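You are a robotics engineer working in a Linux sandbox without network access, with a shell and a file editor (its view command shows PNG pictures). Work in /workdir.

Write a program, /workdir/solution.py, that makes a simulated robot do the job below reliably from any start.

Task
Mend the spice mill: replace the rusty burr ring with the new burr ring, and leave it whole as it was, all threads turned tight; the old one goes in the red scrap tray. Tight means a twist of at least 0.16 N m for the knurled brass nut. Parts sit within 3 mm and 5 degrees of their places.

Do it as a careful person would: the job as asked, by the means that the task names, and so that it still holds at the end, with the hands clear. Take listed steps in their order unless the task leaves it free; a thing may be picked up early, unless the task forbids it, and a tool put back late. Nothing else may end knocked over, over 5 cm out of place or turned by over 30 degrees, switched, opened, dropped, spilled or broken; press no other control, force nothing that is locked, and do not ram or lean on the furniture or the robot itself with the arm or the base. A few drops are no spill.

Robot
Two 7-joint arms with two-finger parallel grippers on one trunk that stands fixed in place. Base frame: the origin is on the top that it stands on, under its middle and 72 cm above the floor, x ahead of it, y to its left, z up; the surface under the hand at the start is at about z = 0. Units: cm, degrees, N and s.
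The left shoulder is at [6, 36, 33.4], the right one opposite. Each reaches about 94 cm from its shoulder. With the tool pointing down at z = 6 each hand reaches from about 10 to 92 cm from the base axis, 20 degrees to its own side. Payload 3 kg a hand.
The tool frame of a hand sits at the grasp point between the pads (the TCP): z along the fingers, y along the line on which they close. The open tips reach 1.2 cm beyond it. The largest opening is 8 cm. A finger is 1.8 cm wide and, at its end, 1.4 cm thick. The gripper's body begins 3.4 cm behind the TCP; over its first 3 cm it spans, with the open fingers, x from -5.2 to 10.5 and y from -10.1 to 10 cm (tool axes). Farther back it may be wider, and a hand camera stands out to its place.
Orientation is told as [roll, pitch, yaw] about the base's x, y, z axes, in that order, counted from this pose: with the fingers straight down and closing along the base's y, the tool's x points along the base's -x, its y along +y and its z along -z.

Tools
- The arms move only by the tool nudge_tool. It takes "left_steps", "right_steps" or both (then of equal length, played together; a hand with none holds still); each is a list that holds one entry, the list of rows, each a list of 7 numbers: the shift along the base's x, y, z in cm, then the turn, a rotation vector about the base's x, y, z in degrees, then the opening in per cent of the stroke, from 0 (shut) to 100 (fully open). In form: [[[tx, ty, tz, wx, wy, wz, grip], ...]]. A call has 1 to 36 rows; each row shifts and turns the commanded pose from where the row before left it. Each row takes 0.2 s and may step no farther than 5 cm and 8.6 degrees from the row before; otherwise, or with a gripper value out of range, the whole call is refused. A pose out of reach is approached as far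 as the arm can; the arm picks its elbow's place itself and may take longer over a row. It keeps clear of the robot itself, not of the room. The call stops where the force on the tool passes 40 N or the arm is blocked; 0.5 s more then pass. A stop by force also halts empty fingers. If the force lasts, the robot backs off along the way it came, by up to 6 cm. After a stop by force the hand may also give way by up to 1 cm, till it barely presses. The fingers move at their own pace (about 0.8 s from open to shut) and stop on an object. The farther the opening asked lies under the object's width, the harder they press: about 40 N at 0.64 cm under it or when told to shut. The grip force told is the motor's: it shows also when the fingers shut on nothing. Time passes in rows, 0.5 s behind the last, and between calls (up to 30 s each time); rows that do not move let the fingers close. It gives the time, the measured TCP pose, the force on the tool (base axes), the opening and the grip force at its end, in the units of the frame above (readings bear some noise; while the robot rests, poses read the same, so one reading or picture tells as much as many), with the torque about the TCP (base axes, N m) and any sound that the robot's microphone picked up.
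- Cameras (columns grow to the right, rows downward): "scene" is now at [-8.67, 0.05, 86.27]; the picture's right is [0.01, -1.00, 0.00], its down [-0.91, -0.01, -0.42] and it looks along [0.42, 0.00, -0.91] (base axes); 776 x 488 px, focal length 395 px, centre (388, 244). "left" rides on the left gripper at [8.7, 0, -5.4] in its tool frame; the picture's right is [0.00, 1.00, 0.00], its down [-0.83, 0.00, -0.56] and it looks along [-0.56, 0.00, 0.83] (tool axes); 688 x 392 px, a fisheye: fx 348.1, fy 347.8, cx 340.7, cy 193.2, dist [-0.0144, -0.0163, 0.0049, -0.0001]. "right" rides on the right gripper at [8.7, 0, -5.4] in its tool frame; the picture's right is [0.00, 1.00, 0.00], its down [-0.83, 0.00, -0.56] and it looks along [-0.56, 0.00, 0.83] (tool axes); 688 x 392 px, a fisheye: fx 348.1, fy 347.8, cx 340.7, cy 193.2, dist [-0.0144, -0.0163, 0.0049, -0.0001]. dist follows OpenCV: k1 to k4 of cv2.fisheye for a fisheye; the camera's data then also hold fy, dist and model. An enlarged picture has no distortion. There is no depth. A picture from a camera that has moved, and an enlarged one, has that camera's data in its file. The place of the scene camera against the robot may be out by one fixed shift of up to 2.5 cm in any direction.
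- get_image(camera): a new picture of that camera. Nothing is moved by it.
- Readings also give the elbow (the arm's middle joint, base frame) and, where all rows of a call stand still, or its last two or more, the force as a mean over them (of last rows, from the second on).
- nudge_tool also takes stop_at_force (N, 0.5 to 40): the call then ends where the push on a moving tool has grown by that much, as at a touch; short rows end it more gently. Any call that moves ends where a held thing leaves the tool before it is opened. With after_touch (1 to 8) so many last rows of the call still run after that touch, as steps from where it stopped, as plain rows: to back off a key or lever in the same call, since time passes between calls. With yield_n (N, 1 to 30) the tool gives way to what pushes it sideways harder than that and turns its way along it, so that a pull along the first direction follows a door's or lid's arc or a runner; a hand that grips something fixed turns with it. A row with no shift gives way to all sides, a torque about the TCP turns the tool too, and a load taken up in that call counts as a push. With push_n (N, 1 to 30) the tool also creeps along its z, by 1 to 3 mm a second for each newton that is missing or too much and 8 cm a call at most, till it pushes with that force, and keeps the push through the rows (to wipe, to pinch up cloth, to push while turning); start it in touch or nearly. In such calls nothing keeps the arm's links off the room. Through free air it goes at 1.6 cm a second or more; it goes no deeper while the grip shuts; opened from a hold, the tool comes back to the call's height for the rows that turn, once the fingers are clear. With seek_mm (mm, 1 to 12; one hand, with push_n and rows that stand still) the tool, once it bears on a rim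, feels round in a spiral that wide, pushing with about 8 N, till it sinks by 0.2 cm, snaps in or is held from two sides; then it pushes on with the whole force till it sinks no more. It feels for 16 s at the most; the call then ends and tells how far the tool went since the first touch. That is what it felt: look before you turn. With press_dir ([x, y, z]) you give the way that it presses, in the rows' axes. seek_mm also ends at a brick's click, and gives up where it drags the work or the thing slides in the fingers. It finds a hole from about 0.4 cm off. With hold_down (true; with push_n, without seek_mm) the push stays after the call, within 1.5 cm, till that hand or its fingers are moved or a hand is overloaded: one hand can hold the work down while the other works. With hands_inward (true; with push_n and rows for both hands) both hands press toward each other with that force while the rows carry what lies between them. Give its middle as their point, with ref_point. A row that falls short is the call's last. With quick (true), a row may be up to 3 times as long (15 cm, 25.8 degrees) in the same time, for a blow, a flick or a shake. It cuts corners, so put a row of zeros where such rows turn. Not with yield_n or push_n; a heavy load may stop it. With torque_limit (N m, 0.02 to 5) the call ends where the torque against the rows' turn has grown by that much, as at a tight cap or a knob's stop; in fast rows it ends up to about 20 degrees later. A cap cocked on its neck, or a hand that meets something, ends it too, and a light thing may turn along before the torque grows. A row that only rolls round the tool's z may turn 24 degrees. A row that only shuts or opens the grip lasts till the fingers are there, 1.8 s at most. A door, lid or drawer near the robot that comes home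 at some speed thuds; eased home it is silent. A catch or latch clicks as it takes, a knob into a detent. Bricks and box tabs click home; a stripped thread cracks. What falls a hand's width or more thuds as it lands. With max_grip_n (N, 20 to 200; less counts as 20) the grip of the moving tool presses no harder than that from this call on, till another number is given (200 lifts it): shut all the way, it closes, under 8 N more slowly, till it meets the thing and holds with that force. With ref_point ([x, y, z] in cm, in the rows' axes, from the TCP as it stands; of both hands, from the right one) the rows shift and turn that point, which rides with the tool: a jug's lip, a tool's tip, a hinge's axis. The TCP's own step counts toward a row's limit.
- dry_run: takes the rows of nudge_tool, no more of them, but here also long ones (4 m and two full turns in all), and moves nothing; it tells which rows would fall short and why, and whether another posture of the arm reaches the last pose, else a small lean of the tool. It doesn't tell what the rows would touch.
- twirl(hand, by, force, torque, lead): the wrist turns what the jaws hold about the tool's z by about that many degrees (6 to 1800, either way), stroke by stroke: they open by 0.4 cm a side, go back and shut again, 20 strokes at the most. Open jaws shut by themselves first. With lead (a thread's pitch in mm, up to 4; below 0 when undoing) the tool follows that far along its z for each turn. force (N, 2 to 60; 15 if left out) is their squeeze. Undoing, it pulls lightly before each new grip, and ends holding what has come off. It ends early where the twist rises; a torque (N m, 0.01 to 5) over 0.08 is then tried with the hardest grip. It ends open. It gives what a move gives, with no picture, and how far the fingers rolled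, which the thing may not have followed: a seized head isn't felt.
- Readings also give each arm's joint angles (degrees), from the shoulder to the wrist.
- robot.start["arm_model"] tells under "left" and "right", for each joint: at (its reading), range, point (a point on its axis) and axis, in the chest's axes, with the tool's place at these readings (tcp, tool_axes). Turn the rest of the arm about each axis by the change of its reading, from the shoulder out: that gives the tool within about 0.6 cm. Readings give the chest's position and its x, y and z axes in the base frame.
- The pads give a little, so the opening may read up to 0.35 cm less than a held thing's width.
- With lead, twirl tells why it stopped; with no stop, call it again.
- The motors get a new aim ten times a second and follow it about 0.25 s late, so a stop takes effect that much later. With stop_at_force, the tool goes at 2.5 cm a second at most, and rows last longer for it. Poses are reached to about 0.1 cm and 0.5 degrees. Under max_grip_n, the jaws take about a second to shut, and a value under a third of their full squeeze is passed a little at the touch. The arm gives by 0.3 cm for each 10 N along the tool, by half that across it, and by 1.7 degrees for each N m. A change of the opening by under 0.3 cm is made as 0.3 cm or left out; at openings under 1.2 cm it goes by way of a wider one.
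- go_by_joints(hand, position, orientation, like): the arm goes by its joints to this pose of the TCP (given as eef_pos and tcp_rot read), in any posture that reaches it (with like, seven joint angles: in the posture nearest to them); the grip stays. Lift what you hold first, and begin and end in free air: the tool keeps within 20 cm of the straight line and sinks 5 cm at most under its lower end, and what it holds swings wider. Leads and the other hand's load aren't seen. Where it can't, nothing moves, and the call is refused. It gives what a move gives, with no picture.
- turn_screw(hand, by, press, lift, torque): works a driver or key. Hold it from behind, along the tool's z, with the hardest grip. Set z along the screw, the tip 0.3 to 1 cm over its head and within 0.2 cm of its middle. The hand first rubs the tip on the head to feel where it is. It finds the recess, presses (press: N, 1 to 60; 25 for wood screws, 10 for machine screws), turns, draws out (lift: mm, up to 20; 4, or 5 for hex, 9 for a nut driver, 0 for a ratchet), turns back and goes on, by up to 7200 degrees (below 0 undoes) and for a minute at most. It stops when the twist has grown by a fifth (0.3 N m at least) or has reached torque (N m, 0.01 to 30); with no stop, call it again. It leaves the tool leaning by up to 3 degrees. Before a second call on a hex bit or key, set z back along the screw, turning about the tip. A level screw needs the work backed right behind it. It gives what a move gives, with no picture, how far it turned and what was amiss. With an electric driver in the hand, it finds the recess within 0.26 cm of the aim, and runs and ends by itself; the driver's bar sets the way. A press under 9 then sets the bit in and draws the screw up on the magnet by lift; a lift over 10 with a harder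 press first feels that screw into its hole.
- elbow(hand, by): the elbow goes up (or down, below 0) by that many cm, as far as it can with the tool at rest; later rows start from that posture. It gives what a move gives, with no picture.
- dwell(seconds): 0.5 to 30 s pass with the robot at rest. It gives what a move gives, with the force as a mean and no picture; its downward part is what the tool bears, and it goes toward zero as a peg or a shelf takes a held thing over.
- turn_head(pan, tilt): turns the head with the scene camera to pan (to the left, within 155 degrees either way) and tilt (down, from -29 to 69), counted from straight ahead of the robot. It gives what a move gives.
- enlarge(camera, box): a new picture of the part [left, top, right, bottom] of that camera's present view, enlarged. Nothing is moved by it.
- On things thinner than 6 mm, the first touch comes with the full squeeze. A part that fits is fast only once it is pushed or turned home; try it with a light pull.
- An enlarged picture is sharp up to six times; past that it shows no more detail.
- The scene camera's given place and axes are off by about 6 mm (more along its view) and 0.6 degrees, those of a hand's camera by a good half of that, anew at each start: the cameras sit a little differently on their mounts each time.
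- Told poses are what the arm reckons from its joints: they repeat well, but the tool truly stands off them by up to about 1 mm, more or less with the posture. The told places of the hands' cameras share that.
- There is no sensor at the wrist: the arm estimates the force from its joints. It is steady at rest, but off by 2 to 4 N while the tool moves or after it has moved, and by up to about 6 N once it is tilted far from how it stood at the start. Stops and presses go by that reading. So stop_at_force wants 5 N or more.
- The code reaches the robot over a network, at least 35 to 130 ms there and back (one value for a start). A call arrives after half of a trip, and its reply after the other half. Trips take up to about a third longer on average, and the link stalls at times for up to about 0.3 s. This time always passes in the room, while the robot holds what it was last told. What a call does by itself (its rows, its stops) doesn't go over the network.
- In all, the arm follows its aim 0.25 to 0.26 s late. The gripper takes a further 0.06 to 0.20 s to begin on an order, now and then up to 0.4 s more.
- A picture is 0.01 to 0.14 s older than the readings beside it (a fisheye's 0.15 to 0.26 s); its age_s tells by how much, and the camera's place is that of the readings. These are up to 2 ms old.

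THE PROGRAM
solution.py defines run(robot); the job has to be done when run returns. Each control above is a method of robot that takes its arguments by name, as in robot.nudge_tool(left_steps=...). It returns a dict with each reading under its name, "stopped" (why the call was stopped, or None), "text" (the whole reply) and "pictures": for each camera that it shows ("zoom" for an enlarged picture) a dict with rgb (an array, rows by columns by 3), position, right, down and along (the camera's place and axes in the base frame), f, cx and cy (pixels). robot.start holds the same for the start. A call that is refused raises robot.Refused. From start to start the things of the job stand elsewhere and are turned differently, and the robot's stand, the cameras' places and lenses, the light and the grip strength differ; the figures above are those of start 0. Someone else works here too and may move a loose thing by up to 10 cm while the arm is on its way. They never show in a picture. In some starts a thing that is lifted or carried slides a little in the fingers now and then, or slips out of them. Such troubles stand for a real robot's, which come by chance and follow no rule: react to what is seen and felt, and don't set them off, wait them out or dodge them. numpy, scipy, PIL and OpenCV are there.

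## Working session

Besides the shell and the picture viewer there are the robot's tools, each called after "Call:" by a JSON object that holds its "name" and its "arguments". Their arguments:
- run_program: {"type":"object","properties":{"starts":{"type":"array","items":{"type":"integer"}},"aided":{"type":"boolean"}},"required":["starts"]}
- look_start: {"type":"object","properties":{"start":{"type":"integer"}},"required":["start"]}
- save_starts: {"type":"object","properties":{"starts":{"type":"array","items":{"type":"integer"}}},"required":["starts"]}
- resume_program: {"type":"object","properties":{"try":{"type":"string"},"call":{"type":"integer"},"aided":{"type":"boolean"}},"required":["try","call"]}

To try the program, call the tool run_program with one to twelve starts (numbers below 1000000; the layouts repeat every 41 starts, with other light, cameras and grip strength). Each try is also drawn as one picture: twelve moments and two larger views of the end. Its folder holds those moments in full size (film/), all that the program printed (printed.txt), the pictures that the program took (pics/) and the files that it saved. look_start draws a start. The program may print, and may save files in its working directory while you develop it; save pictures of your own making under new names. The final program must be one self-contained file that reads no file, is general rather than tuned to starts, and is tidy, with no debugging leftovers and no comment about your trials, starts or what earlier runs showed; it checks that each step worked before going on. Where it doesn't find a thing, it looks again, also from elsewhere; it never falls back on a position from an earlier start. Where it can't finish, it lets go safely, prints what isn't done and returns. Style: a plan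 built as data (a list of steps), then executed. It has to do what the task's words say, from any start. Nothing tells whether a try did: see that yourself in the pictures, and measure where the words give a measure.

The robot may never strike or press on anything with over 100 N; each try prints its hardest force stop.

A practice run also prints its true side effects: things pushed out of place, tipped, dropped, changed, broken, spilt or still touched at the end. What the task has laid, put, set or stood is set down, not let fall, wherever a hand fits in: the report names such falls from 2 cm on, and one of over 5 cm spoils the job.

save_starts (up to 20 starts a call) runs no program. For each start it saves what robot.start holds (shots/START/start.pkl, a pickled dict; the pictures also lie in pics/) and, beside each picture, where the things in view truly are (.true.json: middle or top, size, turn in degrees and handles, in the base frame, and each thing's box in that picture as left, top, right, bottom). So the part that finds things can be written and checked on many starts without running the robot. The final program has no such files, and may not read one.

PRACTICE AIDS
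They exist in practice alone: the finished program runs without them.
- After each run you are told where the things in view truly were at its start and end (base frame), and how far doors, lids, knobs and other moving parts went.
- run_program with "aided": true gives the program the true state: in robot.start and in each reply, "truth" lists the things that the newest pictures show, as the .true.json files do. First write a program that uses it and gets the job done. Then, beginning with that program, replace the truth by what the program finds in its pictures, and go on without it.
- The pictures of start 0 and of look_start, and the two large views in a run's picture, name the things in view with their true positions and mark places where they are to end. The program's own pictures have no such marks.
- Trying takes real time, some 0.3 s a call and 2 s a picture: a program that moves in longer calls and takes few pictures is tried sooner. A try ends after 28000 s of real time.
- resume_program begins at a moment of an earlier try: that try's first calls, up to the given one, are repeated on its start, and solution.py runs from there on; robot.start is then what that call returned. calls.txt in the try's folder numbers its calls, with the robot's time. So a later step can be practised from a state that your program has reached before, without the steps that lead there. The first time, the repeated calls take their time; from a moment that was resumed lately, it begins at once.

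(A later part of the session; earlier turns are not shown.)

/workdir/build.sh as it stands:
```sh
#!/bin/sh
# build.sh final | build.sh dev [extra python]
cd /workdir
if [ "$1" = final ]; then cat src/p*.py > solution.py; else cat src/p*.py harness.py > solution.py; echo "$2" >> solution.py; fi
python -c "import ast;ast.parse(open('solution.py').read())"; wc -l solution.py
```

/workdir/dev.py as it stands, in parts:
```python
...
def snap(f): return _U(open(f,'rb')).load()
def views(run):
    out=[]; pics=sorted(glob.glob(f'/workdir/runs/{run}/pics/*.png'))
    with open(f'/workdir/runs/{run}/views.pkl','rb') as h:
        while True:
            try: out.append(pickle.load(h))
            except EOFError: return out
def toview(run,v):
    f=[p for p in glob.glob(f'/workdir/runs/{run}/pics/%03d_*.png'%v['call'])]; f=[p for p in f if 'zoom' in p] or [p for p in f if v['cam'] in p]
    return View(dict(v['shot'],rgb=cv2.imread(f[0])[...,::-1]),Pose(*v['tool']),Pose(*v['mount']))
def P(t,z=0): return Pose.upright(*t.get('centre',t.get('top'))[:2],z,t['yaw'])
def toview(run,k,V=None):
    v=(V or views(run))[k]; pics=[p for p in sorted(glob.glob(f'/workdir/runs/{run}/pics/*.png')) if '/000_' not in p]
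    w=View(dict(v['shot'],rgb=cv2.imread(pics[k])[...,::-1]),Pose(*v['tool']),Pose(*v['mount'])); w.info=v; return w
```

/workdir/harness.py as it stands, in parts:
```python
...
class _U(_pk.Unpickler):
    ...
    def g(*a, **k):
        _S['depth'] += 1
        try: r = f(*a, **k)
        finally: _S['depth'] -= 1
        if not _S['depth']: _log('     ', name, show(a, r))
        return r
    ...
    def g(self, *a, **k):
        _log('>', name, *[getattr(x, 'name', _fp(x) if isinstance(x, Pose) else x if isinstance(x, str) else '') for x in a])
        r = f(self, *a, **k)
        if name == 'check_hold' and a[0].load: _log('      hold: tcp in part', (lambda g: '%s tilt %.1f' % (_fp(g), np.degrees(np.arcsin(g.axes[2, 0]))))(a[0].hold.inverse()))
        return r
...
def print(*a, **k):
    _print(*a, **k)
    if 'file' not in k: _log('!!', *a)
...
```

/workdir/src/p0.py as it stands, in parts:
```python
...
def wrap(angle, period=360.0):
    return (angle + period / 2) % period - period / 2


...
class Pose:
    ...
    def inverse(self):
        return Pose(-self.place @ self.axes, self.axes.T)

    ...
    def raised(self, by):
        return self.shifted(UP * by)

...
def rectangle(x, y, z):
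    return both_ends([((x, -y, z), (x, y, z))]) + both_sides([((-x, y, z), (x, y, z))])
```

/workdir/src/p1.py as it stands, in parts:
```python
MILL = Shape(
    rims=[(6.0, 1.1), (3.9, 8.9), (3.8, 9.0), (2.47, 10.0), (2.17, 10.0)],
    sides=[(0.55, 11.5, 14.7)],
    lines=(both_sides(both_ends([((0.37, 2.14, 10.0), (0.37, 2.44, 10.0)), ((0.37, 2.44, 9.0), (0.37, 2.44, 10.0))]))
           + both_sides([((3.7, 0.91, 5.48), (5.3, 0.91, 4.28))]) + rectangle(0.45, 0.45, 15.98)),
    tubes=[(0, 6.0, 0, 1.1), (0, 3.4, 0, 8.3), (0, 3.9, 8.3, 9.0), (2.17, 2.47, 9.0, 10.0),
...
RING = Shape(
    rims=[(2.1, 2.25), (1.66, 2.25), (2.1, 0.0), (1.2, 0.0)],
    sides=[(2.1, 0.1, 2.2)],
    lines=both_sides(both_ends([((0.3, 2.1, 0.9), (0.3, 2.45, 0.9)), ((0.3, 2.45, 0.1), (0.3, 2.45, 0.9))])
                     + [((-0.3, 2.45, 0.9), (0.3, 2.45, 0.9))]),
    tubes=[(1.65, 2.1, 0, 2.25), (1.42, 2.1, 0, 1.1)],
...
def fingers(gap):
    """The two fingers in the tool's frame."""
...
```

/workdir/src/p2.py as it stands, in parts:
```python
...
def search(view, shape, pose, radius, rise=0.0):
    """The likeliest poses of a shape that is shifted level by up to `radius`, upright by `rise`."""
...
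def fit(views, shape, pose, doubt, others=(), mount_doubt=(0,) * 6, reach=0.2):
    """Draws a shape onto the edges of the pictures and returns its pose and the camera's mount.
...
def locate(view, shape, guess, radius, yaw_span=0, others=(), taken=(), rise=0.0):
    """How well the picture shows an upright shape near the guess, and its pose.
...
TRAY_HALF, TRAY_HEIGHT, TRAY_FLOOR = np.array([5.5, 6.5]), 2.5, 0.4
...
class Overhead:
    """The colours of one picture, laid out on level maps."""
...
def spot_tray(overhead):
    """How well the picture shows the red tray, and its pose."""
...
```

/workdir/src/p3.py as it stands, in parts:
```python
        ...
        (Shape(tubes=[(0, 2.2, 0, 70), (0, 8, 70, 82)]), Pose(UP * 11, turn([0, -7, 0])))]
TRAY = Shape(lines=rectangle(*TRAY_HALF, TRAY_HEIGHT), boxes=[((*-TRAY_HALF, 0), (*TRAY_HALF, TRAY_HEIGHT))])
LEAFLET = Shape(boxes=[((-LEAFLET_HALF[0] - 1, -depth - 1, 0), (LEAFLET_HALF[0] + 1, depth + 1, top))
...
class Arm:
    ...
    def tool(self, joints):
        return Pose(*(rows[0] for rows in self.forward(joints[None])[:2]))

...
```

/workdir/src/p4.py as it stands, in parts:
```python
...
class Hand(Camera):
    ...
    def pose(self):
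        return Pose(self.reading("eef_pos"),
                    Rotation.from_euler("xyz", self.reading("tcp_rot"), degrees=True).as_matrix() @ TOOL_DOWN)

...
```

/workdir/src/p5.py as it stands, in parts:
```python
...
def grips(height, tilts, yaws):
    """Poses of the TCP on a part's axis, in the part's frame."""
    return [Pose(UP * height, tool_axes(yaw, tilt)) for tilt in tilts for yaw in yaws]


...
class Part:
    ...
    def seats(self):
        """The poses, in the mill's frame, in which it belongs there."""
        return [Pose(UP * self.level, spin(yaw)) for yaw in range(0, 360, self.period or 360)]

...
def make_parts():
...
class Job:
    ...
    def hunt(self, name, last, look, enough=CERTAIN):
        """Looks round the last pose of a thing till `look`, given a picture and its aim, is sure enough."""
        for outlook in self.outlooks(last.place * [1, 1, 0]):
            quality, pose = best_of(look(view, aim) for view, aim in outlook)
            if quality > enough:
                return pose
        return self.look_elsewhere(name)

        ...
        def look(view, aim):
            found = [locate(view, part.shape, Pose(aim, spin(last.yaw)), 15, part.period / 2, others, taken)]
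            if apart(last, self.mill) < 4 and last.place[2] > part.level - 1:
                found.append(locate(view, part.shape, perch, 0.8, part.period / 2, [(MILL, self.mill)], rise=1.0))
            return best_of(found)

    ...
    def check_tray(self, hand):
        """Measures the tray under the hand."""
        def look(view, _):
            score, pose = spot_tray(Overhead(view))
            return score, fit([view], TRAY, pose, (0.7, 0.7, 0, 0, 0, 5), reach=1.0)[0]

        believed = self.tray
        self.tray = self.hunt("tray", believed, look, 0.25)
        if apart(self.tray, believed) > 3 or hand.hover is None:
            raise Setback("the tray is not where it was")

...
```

```bash
cd /workdir && cat > t26.py <<'EOF'
exec(open('dev.py').read())
import re
parts=make_parts()
for r in ('019_start0','019_start19','019_start4'):
    V=views(r); L=open(f'runs/{r}/log.txt').read()
    for st,name in ((7,'new ring'),(8,'hopper'),(9,'crank'),(10,'nut')):
        m=re.search(r'== %d .* calls (\d+)'%st,L)
        if not m: continue
        k=[j for j,v in enumerate(V) if v['call']==int(m[1])][0]; v=toview(r,k,V); v.blinds=[(fingers(V[k]['gap']),v.tool)]
        job=snap(f'runs/{r}/step{st}.pkl')[0]; part=parts[name]; pose=job.mill@part.seats()[0]; t0=time.time()
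        out=[]
        for dz in (0,.9):
            q,s=locate(v,part.shape,pose.raised(dz),.5,others=[(MILL,job.mill)],rise=.5); out.append('q %.2f d %s'%(q,s.place-pose.place))
        print(r,name,out,'%.1fs'%(time.time()-t0))
for r,k in (('019_start0',27),('019_start19',36),('019_start4',31),('019_start5',27)):
    v=toview(r,k); T=P(v.info['truth']['scrap']); g=grips(2.5,[np.degrees(np.arcsin(abs(v.tool.axes[2,0])))],[0])[0]
    v.blinds=[(fingers(4.1),v.tool),(RING,v.tool@g.inverse())]; t0=time.time()
    sc,p=spot_tray(Overhead(v)); q,_=fit([v],TRAY,p,(.7,.7,0,0,0,5),reach=1.0); print('%.2f'%sc,p.place-T.place,q.place-T.place,wrap(q.yaw-T.yaw,180),'%.1fs'%(time.time()-t0))
EOF
python t26.py
```

```text
019_start0 new ring ['q 0.81 d [-0.032  0.032 -0.055]', 'q 0.71 d [-0.036  0.033 -0.008]'] 0.3s
019_start0 hopper ['q 0.87 d [ 0.01   0.01  -0.033]', 'q 0.87 d [ 0.016  0.012 -0.019]'] 0.3s
019_start0 crank ['q 0.71 d [-0.057 -0.045 -0.077]', 'q 0.71 d [-0.038 -0.036 -0.039]'] 0.3s
019_start0 nut ['q 0.80 d [-0.043 -0.058  0.191]', 'q 0.79 d [-0.047 -0.072  0.219]'] 0.3s
019_start19 new ring ['q 0.77 d [ 0.019 -0.072  0.035]', 'q 0.77 d [ 0.019 -0.072  0.037]'] 0.3s
019_start19 hopper ['q 0.77 d [-0.03  -0.051 -0.053]', 'q 0.77 d [-0.049 -0.051 -0.01 ]'] 0.3s
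019_start19 crank ['q 0.67 d [-0.018 -0.034  0.044]', 'q 0.66 d [-0.031 -0.022  0.083]'] 0.3s
019_start19 nut ['q 0.75 d [-0.109 -0.019 -0.258]', 'q 0.73 d [ 0.051 -0.011 -0.005]'] 0.3s
019_start4 new ring ['q 0.71 d [ 0.019 -0.089  0.082]', 'q 0.71 d [ 0.011 -0.092  0.126]'] 0.3s
019_start4 hopper ['q 0.73 d [-0.05  -0.042 -0.048]', 'q 0.74 d [-0.051 -0.041 -0.047]'] 0.4s
019_start4 crank ['q 0.62 d [-0.062 -0.014  0.138]', 'q 0.62 d [-0.064 -0.014  0.142]'] 0.3s
0.47 [-0.1 -0.1  0. ] [ 0.201 -0.007  0.   ] -0.2622585994264739 1.0s
0.33 [-0.3 -0.3  0. ] [ 0.178 -0.283  0.   ] -0.27812690693833986 0.9s
0.65 [0.  0.3 0. ] [0.32  0.153 0.   ] -0.4164132518682777 0.9s
0.44 [-0.5 -0.4  0. ] [ 0.224 -0.097  0.   ] 0.24069043396139023 0.9s
```

```bash
cd /workdir && python - <<'EOF'
def sub(f,a,b):
    s=open(f).read(); assert s.count(a)==1,(f,a,s.count(a)); open(f,'w').write(s.replace(a,b))
sub('src/p5.py','''        def look(view, _):
            score, pose = spot_tray(Overhead(view))
            return score, fit([view], TRAY, pose, (0.7, 0.7, 0, 0, 0, 5), reach=1.0)[0]

        believed = self.tray
        self.tray = self.hunt("tray", believed, look, 0.25)
''','''        believed = self.tray
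        self.tray = self.hunt("tray", believed, lambda view, _: spot_tray(Overhead(view)), 0.22)
''')
sub('src/p3.py',"lines=rectangle(*TRAY_HALF, TRAY_HEIGHT), ","")
EOF
./build.sh dev ""
```

```text
1629 solution.py
```

Call:
{"name": "run_program", "arguments": {"starts": [148,150,153,125], "aided": true}}

```text
start 148: the program ran to its end; ended at 23 s after 19 calls; force stops 0; side effects: none; picture: runs/022_start148/film.png
truly, at the start (base frame, cm): green spice mill middle [21.7, -27.4, 8.6], turned -38.0 degrees; new burr ring middle [31.4, -19.1, 1.1], turned 39.0 degrees; brass hopper middle [21.7, -27.4, 11.7], turned -38.0 degrees; steel crank middle [24.7, -29.7, 16.7], turned -38.0 degrees; knurled brass nut middle [21.7, -27.4, 17.1], turned -38.0 degrees; rusty burr ring middle [21.7, -27.4, 10.1], turned -38.0 degrees; scrap top [57.3, -31.1, 0.4], turned 154.0 degrees; leaflet middle [43.5, 4.6, 13.3], turned -26.0 degrees; red scrap tray middle [57.3, -31.1, 1.3], turned 154.0 degrees
truly, at the end (base frame, cm): green spice mill middle [21.7, -27.4, 8.6], turned -38.0 degrees; new burr ring middle [31.4, -19.1, 1.1], turned 39.0 degrees; brass hopper middle [21.7, -27.4, 11.7], turned -38.0 degrees; steel crank middle [24.7, -29.7, 16.7], turned -38.0 degrees; knurled brass nut middle [21.7, -27.4, 17.1], turned -38.0 degrees; rusty burr ring middle [21.7, -27.4, 10.1], turned -38.0 degrees; scrap top [57.3, -31.1, 0.4], turned 154.0 degrees
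measure the mill: the left hand cannot get at the mill
measure the mill: the left hand cannot get at the mill
measure the mill: the left hand cannot get at the mill
measure the mill: the left hand cannot get at the mill
measure the mill: the left hand cannot get at the mill
measure the mill: the left hand cannot get at the mill
measure the mill: the left hand cannot get at the mill
measure the mill: the left hand cannot get at the mill
NOT DONE at measure the mill
Not done: measure the mill; unscrew the nut; take off the crank; take off the hopper; put the rusty ring in the scrap tray; put the new ring in the mill; put the hopper back; put the crank back; screw the nut on tight; take the hands away

start 150: the program ran to its end; ended at 600 s after 246 calls; force stops 0; side effects: none; picture: runs/022_start150/film.png
truly, at the start (base frame, cm): green spice mill middle [23.2, -21.8, 8.6], turned -135.0 degrees; new burr ring middle [37.0, -17.4, 1.1], turned 43.0 degrees; brass hopper middle [23.2, -21.8, 11.7], turned -135.0 degrees; steel crank middle [20.6, -24.5, 16.7], turned -135.0 degrees; knurled brass nut middle [23.2, -21.8, 17.1], turned -135.0 degrees; rusty burr ring middle [23.2, -21.8, 10.1], turned -135.0 degrees; scrap top [28.9, -42.0, 0.4], turned -64.0 degrees; leaflet middle [55.9, -19.3, 13.3], turned -90.0 degrees; red scrap tray middle [28.9, -42.0, 1.3], turned -64.0 degrees
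truly, at the end (base frame, cm): green spice mill middle [23.2, -21.8, 8.6], turned -132.0 degrees; new burr ring middle [37.0, -17.4, 1.1], turned 43.0 degrees; brass hopper middle [46.0, 16.1, 2.7], turned -28.0 degrees; steel crank middle [30.4, 7.2, 1.9], turned 179.0 degrees; knurled brass nut middle [21.8, -2.1, 1.0], turned 22.0 degrees; rusty burr ring middle [61.0, 16.0, 1.1], turned -30.0 degrees; scrap top [28.9, -42.0, 0.4], turned -64.0 degrees
put the rusty ring in the scrap tray: the tray is not where it was
put the rusty ring in the scrap tray: the tray is not where it was
put the rusty ring in the scrap tray: the tray is not where it was
put the rusty ring in the scrap tray: the tray is not where it was
put the rusty ring in the scrap tray: the tray is not where it was
put the rusty ring in the scrap tray: the tray is not where it was
put the rusty ring in the scrap tray: the tray is not where it was
put the rusty ring in the scrap tray: the tray is not where it was
NOT DONE at put the rusty ring in the scrap tray
Not done: put the rusty ring in the scrap tray; put the new ring in the mill; put the hopper back; put the crank back; screw the nut on tight; take the hands away

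start 153: the program ran to its end; ended at 802 s after 286 calls; force stops 0; side effects: none; picture: runs/022_start153/film.png
truly, at the start (base frame, cm): green spice mill middle [21.8, -23.8, 8.6], turned 2.0 degrees; new burr ring middle [40.8, -12.9, 1.1], turned 98.0 degrees; brass hopper middle [21.8, -23.8, 11.7], turned 2.0 degrees; steel crank middle [25.5, -23.7, 16.7], turned 2.0 degrees; knurled brass nut middle [21.8, -23.8, 17.1], turned 2.0 degrees; rusty burr ring middle [21.8, -23.8, 10.1], turned 2.0 degrees; scrap top [61.1, -42.7, 0.4], turned -78.0 degrees; leaflet middle [52.5, 4.6, 13.3], turned -52.0 degrees
truly, at the end (base frame, cm): green spice mill middle [21.7, -23.8, 8.6], turned 2.0 degrees; new burr ring middle [21.8, -23.8, 10.1], turned 2.0 degrees; brass hopper middle [21.8, -23.8, 11.7], turned 2.0 degrees; steel crank middle [25.4, -23.7, 16.7], turned 1.0 degrees; knurled brass nut middle [21.7, -23.8, 17.1], turned 85.0 degrees; rusty burr ring middle [61.5, -42.6, 1.5], turned -96.0 degrees; scrap top [61.2, -42.7, 0.4], turned -78.0 degrees
done 801.8

start 125: the program ran to its end; ended at 600 s after 279 calls; force stops 0; side effects: none; picture: runs/022_start125/film.png
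truly, at the start (base frame, cm): green spice mill middle [18.3, -14.6, 8.6], turned -42.0 degrees; new burr ring middle [32.2, -26.1, 1.1], turned 154.0 degrees; brass hopper middle [18.3, -14.6, 11.7], turned -42.0 degrees; steel crank middle [21.1, -17.1, 16.7], turned -42.0 degrees; knurled brass nut middle [18.3, -14.6, 17.1], turned -42.0 degrees; rusty burr ring middle [18.3, -14.6, 10.1], turned -42.0 degrees; scrap top [42.9, -38.9, 0.4], turned -91.0 degrees; leaflet middle [49.5, -0.9, 13.3], turned -47.0 degrees; red scrap tray middle [42.9, -38.9, 1.3], turned -91.0 degrees
truly, at the end (base frame, cm): green spice mill middle [18.3, -14.5, 8.6], turned -41.0 degrees; new burr ring middle [18.3, -14.5, 10.1], turned 141.0 degrees; brass hopper middle [18.3, -14.6, 11.7], turned -49.0 degrees; steel crank middle [13.9, 4.2, 1.9], turned -23.0 degrees; knurled brass nut middle [34.0, -11.0, 1.0], turned 52.0 degrees; rusty burr ring middle [43.0, -39.5, 1.5], turned 37.0 degrees; scrap top [42.9, -38.9, 0.4], turned -91.0 degrees
take off the crank: the crank has slipped out of the fingers
put the crank back: the jaws have not closed on the crank
put the crank back: the jaws have not closed on the crank
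put the crank back: the jaws have not closed on the crank
put the crank back: the jaws have not closed on the crank
put the crank back: the jaws have not closed on the crank
put the crank back: the jaws have not closed on the crank
put the crank back: the jaws have not closed on the crank
put the crank back: the jaws have not closed on the crank
NOT DONE at put the crank back
Not done: put the crank back; screw the nut on tight; take the hands away
```

```bash
cd /workdir; ls; ls runs/022; wc -l src/*.py; cat lg.sh build.sh
```

```text
body.py
build.sh
dev.py
harness.py
lg.sh
lib.py
m0.pkl
mock.py
mock.txt
mock2.sh
mont.py
mounts.pkl
pics
rect.py
runs
shots
solution.py
src
src_v1
start0
t1.py
t10.py
t11.py
t12.py
t13.py
t14.py
t15.py
t16.py
t17.py
t18.py
t19.py
t2.py
t20.py
t21.py
t22.py
t23.py
t24.py
t25.py
t26.py
t3.py
t4.py
t5.py
t6.py
t7.py
t8.py
t9.py
tab.py
tri.py
  206 src/p0.py
   40 src/p1.py
  345 src/p2.py
  167 src/p3.py
  149 src/p4.py
  620 src/p5.py
 1527 total
#!/bin/sh
# lg.sh RUN [from-step] [to-step]  : compact log
awk -v a="${2:-0}" -v b="${3:-99}" '/^== /{s=$2} s>=a && s<=b' runs/$1/log.txt | sed -E 's/\| ?[a-z ]*joints allow a turn[^|]*//g; s/(left|right) joints allow.*//; s/ +/ /g; s/\[ /[/g' | cut -c1-${W:-210}
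#!/bin/sh
# build.sh final | build.sh dev [extra python]
cd /workdir
if [ "$1" = final ]; then cat src/p*.py > solution.py; else cat src/p*.py harness.py > solution.py; echo "$2" >> solution.py; fi
python -c "import ast;ast.parse(open('solution.py').read())"; wc -l solution.pyls: cannot access 'runs/022': No such file or directory
```

```bash
cd /workdir; cat src/p0.py src/p1.py
```

```text
"""Mend the spice mill: take it apart, swap the burr ring and put it together again.

Lengths are in cm, angles in degrees, forces in N, all in the robot's base frame.
"""
import re
from dataclasses import dataclass, field, replace

import cv2
import numpy as np
from scipy.ndimage import gaussian_filter
from scipy.sparse.csgraph import dijkstra
from scipy.spatial.transform import Rotation

UP = np.array([0.0, 0.0, 1.0])
TOOL_DOWN = np.diag([-1.0, 1.0, -1.0])


class Setback(Exception):
    """A step has not worked; it may be tried again."""


class OutOfReach(Setback):
    """The hand has no clear way there."""


# ------------------------------------------------------------------ geometry

def turn(vector):
    """The rotation matrix of a rotation vector in degrees."""
    return Rotation.from_rotvec(vector, degrees=True).as_matrix()


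def spin(angle):
    """A turn about the vertical."""
    return turn(UP * angle)


def tool_axes(yaw, tilt=0.0):
    """The axes of a hand that is turned by yaw and leans by tilt, camera uppermost."""
    return spin(yaw) @ turn([0.0, tilt, 0.0]) @ TOOL_DOWN


def wrap(angle, period=360.0):
    return (angle + period / 2) % period - period / 2


def circle(radius, z=0.0, count=36):
    angle = np.arange(count) * 2 * np.pi / count
    return np.column_stack([radius * np.cos(angle), radius * np.sin(angle), np.full(count, z)])


def lattice(*axes):
    """All combinations of the given coordinates, one to a row."""
    return np.stack(np.meshgrid(*axes, indexing="ij"), -1).reshape(-1, len(axes))


@dataclass
class Pose:
    place: np.ndarray
    axes: np.ndarray = field(default_factory=lambda: np.eye(3))

    @staticmethod
    def upright(x, y, z=0.0, yaw=0.0):
        return Pose(np.array([x, y, z], float), spin(yaw))

    def __matmul__(self, other):
        return Pose(self.apply(other.place), self.axes @ other.axes)

    def inverse(self):
        return Pose(-self.place @ self.axes, self.axes.T)

    def apply(self, points):
        return points @ self.axes.T + self.place

    def local(self, points):
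        return (points - self.place) @ self.axes

    def shifted(self, by):
        return Pose(self.place + by, self.axes)

    def raised(self, by):
        return self.shifted(UP * by)

    @property
    def yaw(self):
        """Where the y axis points, counted from the base's y."""
        return np.degrees(np.arctan2(-self.axes[0, 1], self.axes[1, 1]))

    @property
    def lean(self):
        return np.degrees(np.arccos(np.clip(self.axes[2, 2], -1, 1)))


ORIGIN = Pose(np.zeros(3))


def apart(a, b):
    """The level distance between two poses."""
    return np.hypot(*(a.place - b.place)[:2])


def best_of(results):
    """The (score, pose) pair with the highest score."""
    return max(results, key=lambda result: result[0], default=(0.0, None))


# -------------------------------------------------------------------- shapes

@dataclass
class Shape:
    """A turned part with its origin on its axis, at its foot."""
    rims: list = field(default_factory=list)     # round edges: (radius, z)
    sides: list = field(default_factory=list)    # cylinders seen in outline: (radius, z0, z1)
    lines: list = field(default_factory=list)    # straight edges, which tell its yaw: (a, b)
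    tubes: list = field(default_factory=list)    # its bulk: (inner radius, outer radius, z0, z1)
    boxes: list = field(default_factory=list)    # more bulk: (low corner, high corner)

    def topped(self, other, z):
        """This shape with another one standing on it at that height."""
        return Shape(self.rims + [(r, at + z) for r, at in other.rims],
                     self.sides + [(r, z0 + z, z1 + z) for r, z0, z1 in other.sides],
                     self.lines + [np.add(line, UP * z) for line in other.lines],
                     self.tubes + [(r0, r1, z0 + z, z1 + z) for r0, r1, z0, z1 in other.tubes],
                     self.boxes + [np.add(box, UP * z) for box in other.boxes])

    def round(self):
        """Only what looks the same however the shape is turned."""
        return replace(self, lines=[], boxes=[])

    def straight(self):
        return replace(self, rims=[], sides=[])

    def edges(self, eye):
        """Points on the edges and their directions, for an eye at that place."""
        points, ways, segments = [], [], list(self.lines)
        for radius, z in self.rims:
            rim = circle(radius, z, int(30 + 14 * radius))
            points.append(rim)
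            ways.append(np.cross(UP, rim) / radius)
        distance, bearing = np.hypot(*eye[:2]), np.arctan2(eye[1], eye[0])
        for radius, z0, z1 in self.sides:
            for side in (-1, 1) if distance > 1.5 * radius else ():
                angle = bearing + side * np.arccos(radius / distance)
                x, y = radius * np.cos(angle), radius * np.sin(angle)
                segments.append(((x, y, z0), (x, y, z1)))
        for a, b in np.array(segments, float):
            length = np.linalg.norm(b - a)
            share = np.linspace(0.12, 0.88, int(5 + 3 * length))[:, None]
            points.append(a + share * (b - a))
            ways.append(np.tile((b - a) / length, (len(share), 1)))
        return np.vstack(points), np.vstack(ways)

    def hides(self, points, eye, skin=0.04):
        """Which of the points this shape hides from the eye."""
        ray = eye - points
        ray[np.abs(ray) < 1e-9] = 1e-9
        hidden = np.zeros(len(points), bool)
        nearest = -(points[:, :2] * ray[:, :2]).sum(1) / (ray[:, :2] ** 2).sum(1)

        def radius(t):
            return np.hypot(*(points[:, :2] + t[:, None] * ray[:, :2]).T)

        for inner, outer, z0, z1 in self.tubes:
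            t = np.clip((np.array([[z0 + skin], [z1 - skin]]) - points[:, 2]) / ray[:, 2], 0, 1)
            t0, t1 = t.min(0), t.max(0)
            hidden |= ((t1 > t0) & (radius(np.clip(nearest, t0, t1)) < outer - skin)
                       & (np.maximum(radius(t0), radius(t1)) > inner + skin))
        for low, high in np.array(self.boxes, float):
            t = (np.array([[low + skin], [high - skin]]) - points) / ray
            hidden |= np.maximum(t.min(0).max(1), 0) < np.minimum(t.max(0).min(1), 1)
        return hidden

    def distance(self, points):
        """How far each point lies from the shape's bulk, holes filled."""
        gaps = [np.hypot(np.maximum(np.hypot(points[..., 0], points[..., 1]) - outer, 0),
                         points[..., 2] - np.clip(points[..., 2], z0, z1)) for _, outer, z0, z1 in self.tubes]
        gaps += [np.linalg.norm(points - np.clip(points, low, high), axis=-1) for low, high in self.boxes]
        return np.min(gaps, 0)

    def cloud(self):
        """Points spread over the shape's bulk."""
        return np.vstack([circle(outer, z, 12) for _, outer, *levels in self.tubes for z in levels]
                         + [lattice(*[np.linspace(a, b, 2 + int((b - a) / 2.3)) for a, b in zip(*box)])
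                            for box in self.boxes])

    def ball(self):
        """The middle, on the axis, and the radius of a ball that holds the shape."""
        points = self.cloud()
        middle = UP * points[:, 2].max() / 2
        return middle, np.linalg.norm(points - middle, axis=1).max()


def both_sides(lines):
    """These lines and their mirror images across the part's x axis."""
    return lines + [tuple((x, -y, z) for x, y, z in line) for line in lines]


def both_ends(lines):
    """These lines and their mirror images across the part's y axis."""
    return lines + [tuple((-x, y, z) for x, y, z in line) for line in lines]


def rectangle(x, y, z):
    return both_ends([((x, -y, z), (x, y, z))]) + both_sides([((-x, y, z), (x, y, z))])


MILL = Shape(
    rims=[(6.0, 1.1), (3.9, 8.9), (3.8, 9.0), (2.47, 10.0), (2.17, 10.0)],
    sides=[(0.55, 11.5, 14.7)],
    lines=(both_sides(both_ends([((0.37, 2.14, 10.0), (0.37, 2.44, 10.0)), ((0.37, 2.44, 9.0), (0.37, 2.44, 10.0))]))
           + both_sides([((3.7, 0.91, 5.48), (5.3, 0.91, 4.28))]) + rectangle(0.45, 0.45, 15.98)),
    tubes=[(0, 6.0, 0, 1.1), (0, 3.4, 0, 8.3), (0, 3.9, 8.3, 9.0), (2.17, 2.47, 9.0, 10.0),
           (0, 0.55, 9.0, 14.8), (0, 0.45, 14.8, 16.1), (0, 0.3, 16.1, 17.3)])
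RING = Shape(
    rims=[(2.1, 2.25), (1.66, 2.25), (2.1, 0.0), (1.2, 0.0)],
    sides=[(2.1, 0.1, 2.2)],
    lines=both_sides(both_ends([((0.3, 2.1, 0.9), (0.3, 2.45, 0.9)), ((0.3, 2.45, 0.1), (0.3, 2.45, 0.9))])
                     + [((-0.3, 2.45, 0.9), (0.3, 2.45, 0.9))]),
    tubes=[(1.65, 2.1, 0, 2.25), (1.42, 2.1, 0, 1.1)],
    boxes=[((-0.3, 2.0, 0.1), (0.3, 2.45, 0.9)), ((-0.3, -2.45, 0.1), (0.3, -2.0, 0.9))])
HOPPER = Shape(
    rims=[(2.56, 5.28), (2.85, 5.3), (2.95, 5.08)],
    sides=[(2.88, 0.5, 4.7)],
    tubes=[(2.565, 2.87, 0, 5.3), (1.7, 2.6, 2.4, 2.6)])
CRANK = Shape(
    rims=[(1.3, 1.35), (1.3, 0.0)],
    sides=[(1.3, 0.1, 1.3)],
    lines=rectangle(0.48, 0.48, 1.4) + both_sides([((1.5, 0.62, 0.42), (6.5, 0.62, 0.42))]),
    tubes=[(0.55, 1.3, 0, 1.4)],
    boxes=[((1.0, -0.62, 0.1), (8.3, 0.62, 0.42)), ((6.6, -1.0, 0.5), (8.6, 1.0, 3.8))])
NUT = Shape(
    rims=[(1.335, 1.48), (1.39, 0.41)],
    sides=[(1.37, 0.45, 1.45)],
    tubes=[(0, 0.9, 0, 1.7), (0, 1.35, 0.4, 1.5)])


def fingers(gap):
    """The two fingers in the tool's frame."""
    y = gap / 2
    return Shape(
        lines=both_sides([((1, y + 0.805, -0.65), (1, y + 0.805, 0.81)), ((1, y + 1.28, -0.65), (1, y + 1.28, 0.81)),
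                          ((1, y, 0.81), (1, y + 0.8, 0.81)), ((-1, y, -0.58), (-1, y + 0.68, -0.58)),
                          ((1, y + 0.68, -0.65), (-1, y + 0.68, -0.58)), ((1, y + 1.4, -0.68), (1, y + 2.15, -1.9))]),
        boxes=[((-1, y - 0.03, -0.58), (1, y + 1.28, 0.85)), ((-1, -y - 1.28, -0.58), (1, 0.03 - y, 0.85))])
```

```bash
cd /workdir; cat src/p2.py
```

```text
# -------------------------------------------------------------------- vision

class View:
    """A picture with its camera, which sits at `mount` on the tool that carries it.

    `blinds` are the (shape, pose) pairs that ride on the tool and stand in the picture.
    """

    EDGE = 0.035    # the slope of log brightness, per pixel, that counts as a clear edge

    def __init__(self, shot, tool=ORIGIN, mount=None, blinds=()):
        told = Pose(np.array(shot["position"], float),
                    np.column_stack([shot[key] for key in ("right", "down", "along")]))
        self.shot, self.tool, self.mount, self.blinds = shot, tool, mount or tool.inverse() @ told, blinds
        self.rgb = np.ascontiguousarray(shot["rgb"], np.uint8)
        self.size = np.array(self.rgb.shape[1::-1])
        self.tone = cv2.GaussianBlur(np.log(self.rgb.astype(np.float32) + 30), (0, 0), 1.0)

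    @property
    def eye(self):
        return self.tool.apply(self.mount.place)

    def project(self, points, mount=None):
        x, y, z = np.moveaxis((self.tool @ (mount or self.mount)).local(points), -1, 0)
        scale = 1 / np.maximum(z, 1e-3)
        if self.shot.get("model") == "fisheye":
            radius = np.hypot(x, y) + 1e-9
            angle = np.minimum(np.arctan2(radius, z), 1.4)
            scale = angle * np.polyval([*self.shot["dist"][::-1], 1], angle ** 2) / radius
        return np.stack([self.shot["cx"] + self.shot["f"] * scale * x,
                         self.shot["cy"] + self.shot.get("fy", self.shot["f"]) * scale * y], -1)

    def shows(self, pixels, border=3):
        return ((pixels >= border) & (pixels < self.size - 1 - border)).all(-1)

    def pixels_per_cm(self, point):
        return self.shot["f"] / np.linalg.norm(point - self.eye)

    def pick(self, picture, pixels):
        """The values of a picture of this view's size at the nearest pixels."""
        column, row = np.moveaxis(np.clip(np.rint(pixels), 0, self.size - 1).astype(int), -1, 0)
        return picture[row, column]

    def hidden(self, points, things):
        """Which of the points lie behind one of the (shape, pose) pairs."""
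        hidden = np.zeros(len(points), bool)
        for shape, pose in things:
            hidden |= shape.hides(pose.local(points), pose.local(self.eye))
        return hidden

    def outline(self, shape, pose, others=()):
        """The shape's edge points in sight: in its own frame, as pixels, and their normals."""
        points, ways = shape.edges(pose.local(self.eye))
        world = pose.apply(points)
        pixels = self.project(world)
        along = self.project(world + 0.01 * ways @ pose.axes.T) - pixels
        length = np.linalg.norm(along, axis=1)
        seen = self.shows(pixels) & (length > 0.002 * self.pixels_per_cm(pose.place))
        seen &= ~self.hidden(world, [(shape, pose), *others, *(blind for blind in self.blinds if blind[0] is not shape)])
        return points[seen], pixels[seen], along[seen, ::-1] * [1, -1] / length[seen, None]

    def edges_near(self, pixels, normals, reach):
        """For each pixel: how far along its normal the likeliest edge lies, and how clear it is."""
        steps = np.arange(-int(reach) - 3, int(reach) + 4)
        profile = 0
        for aside in (-2, 0, 2):
            at = (pixels + aside * normals[:, ::-1] * [1, -1])[:, None] + steps[:, None] * normals[:, None]
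            profile = profile + cv2.remap(self.tone, at.astype(np.float32), None, cv2.INTER_LINEAR,
                                          borderMode=cv2.BORDER_REPLICATE) / 3
        slope = np.sqrt(((profile[:, 2:] - profile[:, :-2]) ** 2).mean(2)) / 2
        before, here, after = slope[:, :-2], slope[:, 1:-1], slope[:, 2:]
        clear = np.tanh(here / self.EDGE) ** 2 * (here >= before) * (here > after)
        best = np.arange(len(pixels)), np.argmax(clear * np.exp(-2 * (steps[2:-2] / reach) ** 2), 1)
        bend = np.minimum(before[best] - 2 * here[best] + after[best], -1e-6)
        offset = steps[2:-2][best[1]] + np.clip((before[best] - after[best]) / (2 * bend), -0.5, 0.5)
        return offset, clear[best]

    def edge_maps(self, slack):
        """For eight directions: how clear an edge lies within `slack` pixels of each pixel."""
        gx, gy = (cv2.Sobel(self.tone, cv2.CV_32F, *order, scale=1 / 8) for order in ((1, 0), (0, 1)))
        xx, xy, yy = (cv2.GaussianBlur(t.mean(2), (0, 0), 1.0) for t in (gx * gx, gx * gy, gy * gy))
        spread = np.ones((2 * int(slack) + 1,) * 2, np.uint8)
        maps = []
        for angle in np.arange(8) * np.pi / 8:
            c, s = np.cos(angle), np.sin(angle)
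            across = np.maximum(c * c * xx + 2 * c * s * xy + s * s * yy, 0)
            sharp = np.sqrt(across) - 2 * np.sqrt(np.maximum(xx + yy - across, 0))
            maps.append(cv2.dilate(np.tanh(np.maximum(sharp, 0) / self.EDGE).astype(np.float32), spread))
        return np.stack(maps, -1)


def direction_bins(normals):
    return np.rint(np.arctan2(normals[:, 1], normals[:, 0]) * 8 / np.pi).astype(int) % 8


def match(view, shape, pose, others=()):
    """The share of the shape's edges that the picture bears out; little, if little of it is in sight."""
    _, pixels, normals = view.outline(shape, pose, others)
    if len(pixels) < 8:
        return 0.0
    least = len(shape.edges(pose.local(view.eye))[0]) / 4
    slack = max(1.2, 0.04 * view.pixels_per_cm(pose.place))
    offset, clear = view.edges_near(pixels, normals, 2 * slack)
    return float(np.sum(clear * np.exp(-0.5 * (offset / slack) ** 2)) / max(len(pixels), least))


def search(view, shape, pose, radius, rise=0.0):
    """The likeliest poses of a shape that is shifted level by up to `radius`, upright by `rise`."""
    step = max(0.08, radius / 60)
    maps = view.edge_maps(max(1, 0.6 * step * view.pixels_per_cm(pose.place)))
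    points, _, normals = view.outline(shape, pose)
    if len(points) < 20:
        return []
    keep = np.linspace(0, len(points) - 1, min(len(points), 120)).astype(int)
    span = np.arange(-radius, radius + step / 2, step)
    shifts = lattice(span, span, np.arange(-rise, rise + step / 2, step))
    score = np.zeros(len(shifts))
    for point, direction in zip(pose.apply(points[keep]), direction_bins(normals[keep])):
        pixels = view.project(point + shifts)
        score += view.pick(maps[..., direction], pixels) * view.shows(pixels)
    score = gaussian_filter(score.reshape(len(span), len(span), -1), 0.7).ravel()
    found = []
    for _ in range(3 + int(radius / 3)):
        shift = shifts[np.argmax(score)]
        found.append(pose.shifted(shift))
        score[np.linalg.norm(shifts - shift, axis=1) < 4 * step] = -1
    return found


def search_yaw(view, shape, pose, span, others=()):
    """The pose, turned about its axis by up to `span`, that suits the straight edges best."""
    turns = np.arange(-span, span + 1, 2.0)
    poses = [Pose(pose.place, pose.axes @ spin(by)) for by in turns]
    maps = view.edge_maps(max(1, 0.04 * view.pixels_per_cm(pose.place)))
    scores = []
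    for turned in poses:
        _, pixels, normals = view.outline(shape.straight(), turned, others)
        bins = direction_bins(normals)
        scores.append(view.pick(maps, pixels)[np.arange(len(bins)), bins].sum() / (len(bins) + 10))
    return poses[int(np.argmax(np.convolve(scores, [1, 2, 1], "same") * np.where(np.abs(turns) < 9, 1.1, 1)))]


def fit(views, shape, pose, doubt, others=(), mount_doubt=(0,) * 6, reach=0.2):
    """Draws a shape onto the edges of the pictures and returns its pose and the camera's mount.

    `doubt` tells how far the given pose may be out in x, y, z and in its turns about them,
    `mount_doubt` the same for the camera; what has no doubt stays as it is.
    """
    doubts = np.array([*doubt, *mount_doubt], float)
    free = np.flatnonzero(doubts)
    first_mount = views[0].mount
    pivot = pose.apply(UP * (shape.rims[0][1] if shape.rims else 0))

    def unpack(values):
        change = np.zeros(12)
        change[free] = values * doubts[free]
        rotation = turn(change[3:6])
        place = pivot + change[:3] + rotation @ (pose.place - pivot)
        return Pose(place, rotation @ pose.axes), first_mount @ Pose(change[6:9], turn(change[9:]))

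    def misses(values):
        moved, mount = unpack(values)
        return np.concatenate([((view.project(moved.apply(points), mount) - goals) * normals).sum(1)
                               for view, points, goals, normals in pairs])

    values = np.zeros(len(free))
    for window in np.geomspace(reach, 0.06, 7):
        moved, mount = unpack(values)
        pairs, weights, widths = [], [], []
        for view in views:
            view.mount = mount
            points, pixels, normals = view.outline(shape, moved, others)
            if len(points) < 20:
                continue
            scale = view.pixels_per_cm(pivot)
            width = max(2.5, window * scale)
            offset, clear = view.edges_near(pixels, normals, width)
            pairs.append((view, points, pixels + offset[:, None] * normals, normals))
            weights.append(clear * 30 / len(points) / max(0.4, 0.015 * scale) ** 2)
            widths.append(np.full(len(points), 0.4 * width))
        if not pairs:
            break
        weights, widths = np.concatenate(weights), np.concatenate(widths)
        for _ in range(3):
            miss = misses(values)
            slopes = np.column_stack([(misses(values + 0.01 * unit) - miss) / 0.01 for unit in np.eye(len(free))])
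            weighted = slopes.T * (weights / (1 + (miss / widths) ** 2) ** 2)
            values = values - np.linalg.solve(weighted @ slopes + np.eye(len(free)), weighted @ miss + values)
    return unpack(values)


def mount_from_fingers(view):
    """Where a hand's camera sits, as told by the fingers in its picture."""
    shape = view.blinds[0][0]
    poses = [fit([view], shape, pose, (0.3, 0.3, 0.3, 0, 0, 0), reach=0.12)[0]
             for pose in search(view, shape, view.tool, 1.2, rise=1.2)]
    quality, seen = best_of((match(view, shape, pose), pose) for pose in poses)
    return seen.inverse() @ view.tool @ view.mount if quality > 0.4 else view.mount


def locate(view, shape, guess, radius, yaw_span=0, others=(), taken=(), rise=0.0):
    """How well the picture shows an upright shape near the guess, and its pose.

    `others` may hide it; it is not looked for at the poses in `taken`.
    """
    plain = shape.round()
    poses = [fit([view], plain, pose, (0.3, 0.3, 0.1 + rise / 4, 0, 0, 0), others, reach=0.25)[0]
             for pose in search(view, plain, guess, radius, rise) if all(apart(pose, other) > 2 for other in taken)]
    quality, pose = best_of((match(view, plain, pose, others), pose) for pose in poses)
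    if yaw_span and quality:
        pose = search_yaw(view, shape, pose, yaw_span, others)
        pose, _ = fit([view], shape, pose, (0.2, 0.2, 0.1, 0, 0, 3), others, reach=0.12)
    return quality, pose


# ------------------------------------------------- the table, seen from above

CELL = 0.5
MAP_X, MAP_Y = np.arange(-50, 120, CELL), np.arange(-125, 115, CELL)
MAP = lattice(MAP_X, MAP_Y, [0.0]).reshape(len(MAP_X), len(MAP_Y), 3)
UNSEEN, OTHER, WOOD, GREEN, RED = range(5)
TRAY_HALF, TRAY_HEIGHT, TRAY_FLOOR = np.array([5.5, 6.5]), 2.5, 0.4
LEAFLET_HALF, LEAFLET_HEIGHT = np.array([21.0, 9.65]), 26.5


def colours(view):
    """Sorts the pixels by colour, judged against the table's wood in the same picture."""
    red, green, blue = np.moveaxis(view.tone, -1, 0)
    warmth, redness = red - blue, red - green
    likely = (warmth > 0.3) & (warmth < 1.1) & (redness > 0.05) & (redness < 0.5 * warmth)
    if likely.mean() < 0.02:
        return np.full(red.shape, OTHER)
    warmth, redness = warmth - np.median(warmth[likely]), redness - np.median(redness[likely])
    return np.select([(warmth > -0.26) & (warmth < 0.35) & (np.abs(redness) < 0.17),
                      (redness < -0.33) & (green > blue - 0.03), redness > 0.65], [WOOD, GREEN, RED], OTHER)


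class Overhead:
    """The colours of one picture, laid out on level maps."""

    def __init__(self, view):
        self.view, self.colours, self.levels = view, colours(view), {}

    def at(self, z):
        if z not in self.levels:
            view, points = self.view, MAP + UP * z
            pixels = view.project(points)
            seen = view.shows(pixels)
            seen[seen] = ~view.hidden(points[seen], view.blinds)
            self.levels[z] = np.where(seen, view.pick(self.colours, pixels), UNSEEN)
        return self.levels[z]


def share(layer, points):
    """For each cell of a map: its mean over the points, counted from that cell."""
    cells = np.rint(points[:, :2] / CELL).astype(int)
    middle = np.abs(cells).max()
    kernel = np.zeros((2 * middle + 1,) * 2, np.float32)
    np.add.at(kernel, tuple((cells + middle).T), 1 / len(cells))
    return cv2.filter2D(layer.astype(np.float32), -1, kernel, borderType=cv2.BORDER_CONSTANT)


def annulus(inner, outer):
    return np.vstack([circle(radius) for radius in np.linspace(inner, outer, 4)])


def frame(half):
    """Points along a rectangle."""
    run = np.linspace(-1, 1, 15)
    return np.vstack([lattice(run, [-1, 1], [0]), lattice([-1, 1], run, [0])]) * [*half, 0]


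def peak(score):
    """The best score of a map and its place."""
    cell = np.unravel_index(np.argmax(score), score.shape)
    return float(score[cell]), MAP[cell]


def bare_table(overheads):
    """The cells in which some picture shows the table's wood."""
    wood = np.any([overhead.at(0) == WOOD for overhead in overheads], 0).astype(np.uint8)
    wood = cv2.morphologyEx(cv2.medianBlur(wood, 3), cv2.MORPH_OPEN, np.ones((5, 5)))
    _, labels, stats, _ = cv2.connectedComponentsWithStats(wood)
    return (wood > 0) & (stats[labels, cv2.CC_STAT_AREA] * CELL ** 2 > 300)


def table_sides(bare):
    """The table's four sides as (outward direction, distance from the origin), nearest first."""
    corners = cv2.boxPoints(cv2.minAreaRect(MAP[bare][:, :2].astype(np.float32)))
    outward = (corners + np.roll(corners, 1, 0)) / 2 - corners.mean(0)
    outward /= np.linalg.norm(outward, axis=1)[:, None]
    return sorted(((np.array([*way, 0.0]), float(way @ corner)) for way, corner in zip(outward, corners)),
                  key=lambda side: side[1])


def spot_leaflet(overheads, bare, inside):
    """The leaflet stands like a tent: no picture shows wood through it, some show wood at its foot."""
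    heights = (1.0, 9.0, 17.0, 25.0)
    solid = [~np.any([overhead.at(z) == WOOD for overhead in overheads], 0) for z in heights]
    length, depth = LEAFLET_HALF
    run = np.linspace(0.7 - length, length - 0.7, 30)
    foot = np.vstack([lattice(run, [-depth - 1.2], [0]), lattice([-length - 1.5, length + 1.5], np.linspace(-depth, 0, 8), [0])])
    results = []
    for yaw in np.arange(-180, 1, 3.0):
        score = share(bare, foot @ spin(yaw).T)
        for z, layer in zip(heights, solid):
            face = lattice(run, [0.5 - depth * (1 - z / LEAFLET_HEIGHT)], [0])
            score += share(layer & inside, face @ spin(yaw).T) * (0.7 if z == heights[0] else 0.1)
        value, place = peak(score)
        results.append((value, Pose(place, spin(yaw))))
    value, pose = best_of(results)
    return pose if value > 1.5 else None


def spot_tray(overhead):
    """How well the picture shows the red tray, and its pose."""
    layer, results = overhead.at(TRAY_HEIGHT - 0.5), []
    red = (layer == RED).astype(float) - (layer == WOOD)
    for yaw in np.arange(-90, 90, 5.0):
        within = np.vstack([frame(TRAY_HALF - 0.6), frame(TRAY_HALF / 2)]) @ spin(yaw).T
        score = share(red, within) - 0.7 * share(red, frame(TRAY_HALF + 1.2) @ spin(yaw).T)
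        value, place = peak(score * (share(layer == RED, within) > 0.15) / 1.7)
        results.append((value, Pose(place, spin(yaw))))
    return best_of(results)


def spot_mill(overhead, bare):
    """For each cell: how much it looks like the mill's green foot on the wood."""
    return share(overhead.at(1) == GREEN, annulus(4.2, 5.6)) * share(bare, annulus(7.5, 9))


def spot_ring(overhead, inside):
    """For each cell: how much it looks like a grey hoop with a darker middle, on the wood."""
    view, top = overhead.view, 2.2
    likely = inside & (share(overhead.at(top) == WOOD, annulus(3.0, 4.0)) > 0.5)
    middles, hoop, core = MAP[likely] + UP * top, 0, 0
    for way in circle(1, count=12):
        inner, rim, outer = (view.pick(view.tone, view.project(middles + r * way)) for r in (0.8, 1.85, 3.0))
        core += np.tanh((rim[:, 2] - inner[:, 2]) / 0.15) / 12
        hoop += np.tanh((outer[:, 0] - outer[:, 2] - rim[:, 0] + rim[:, 2]) / 0.15) / 12
    score = np.zeros(likely.shape)
    score[likely] = np.maximum(core, 0) * np.maximum(hoop, 0)
    return score
```

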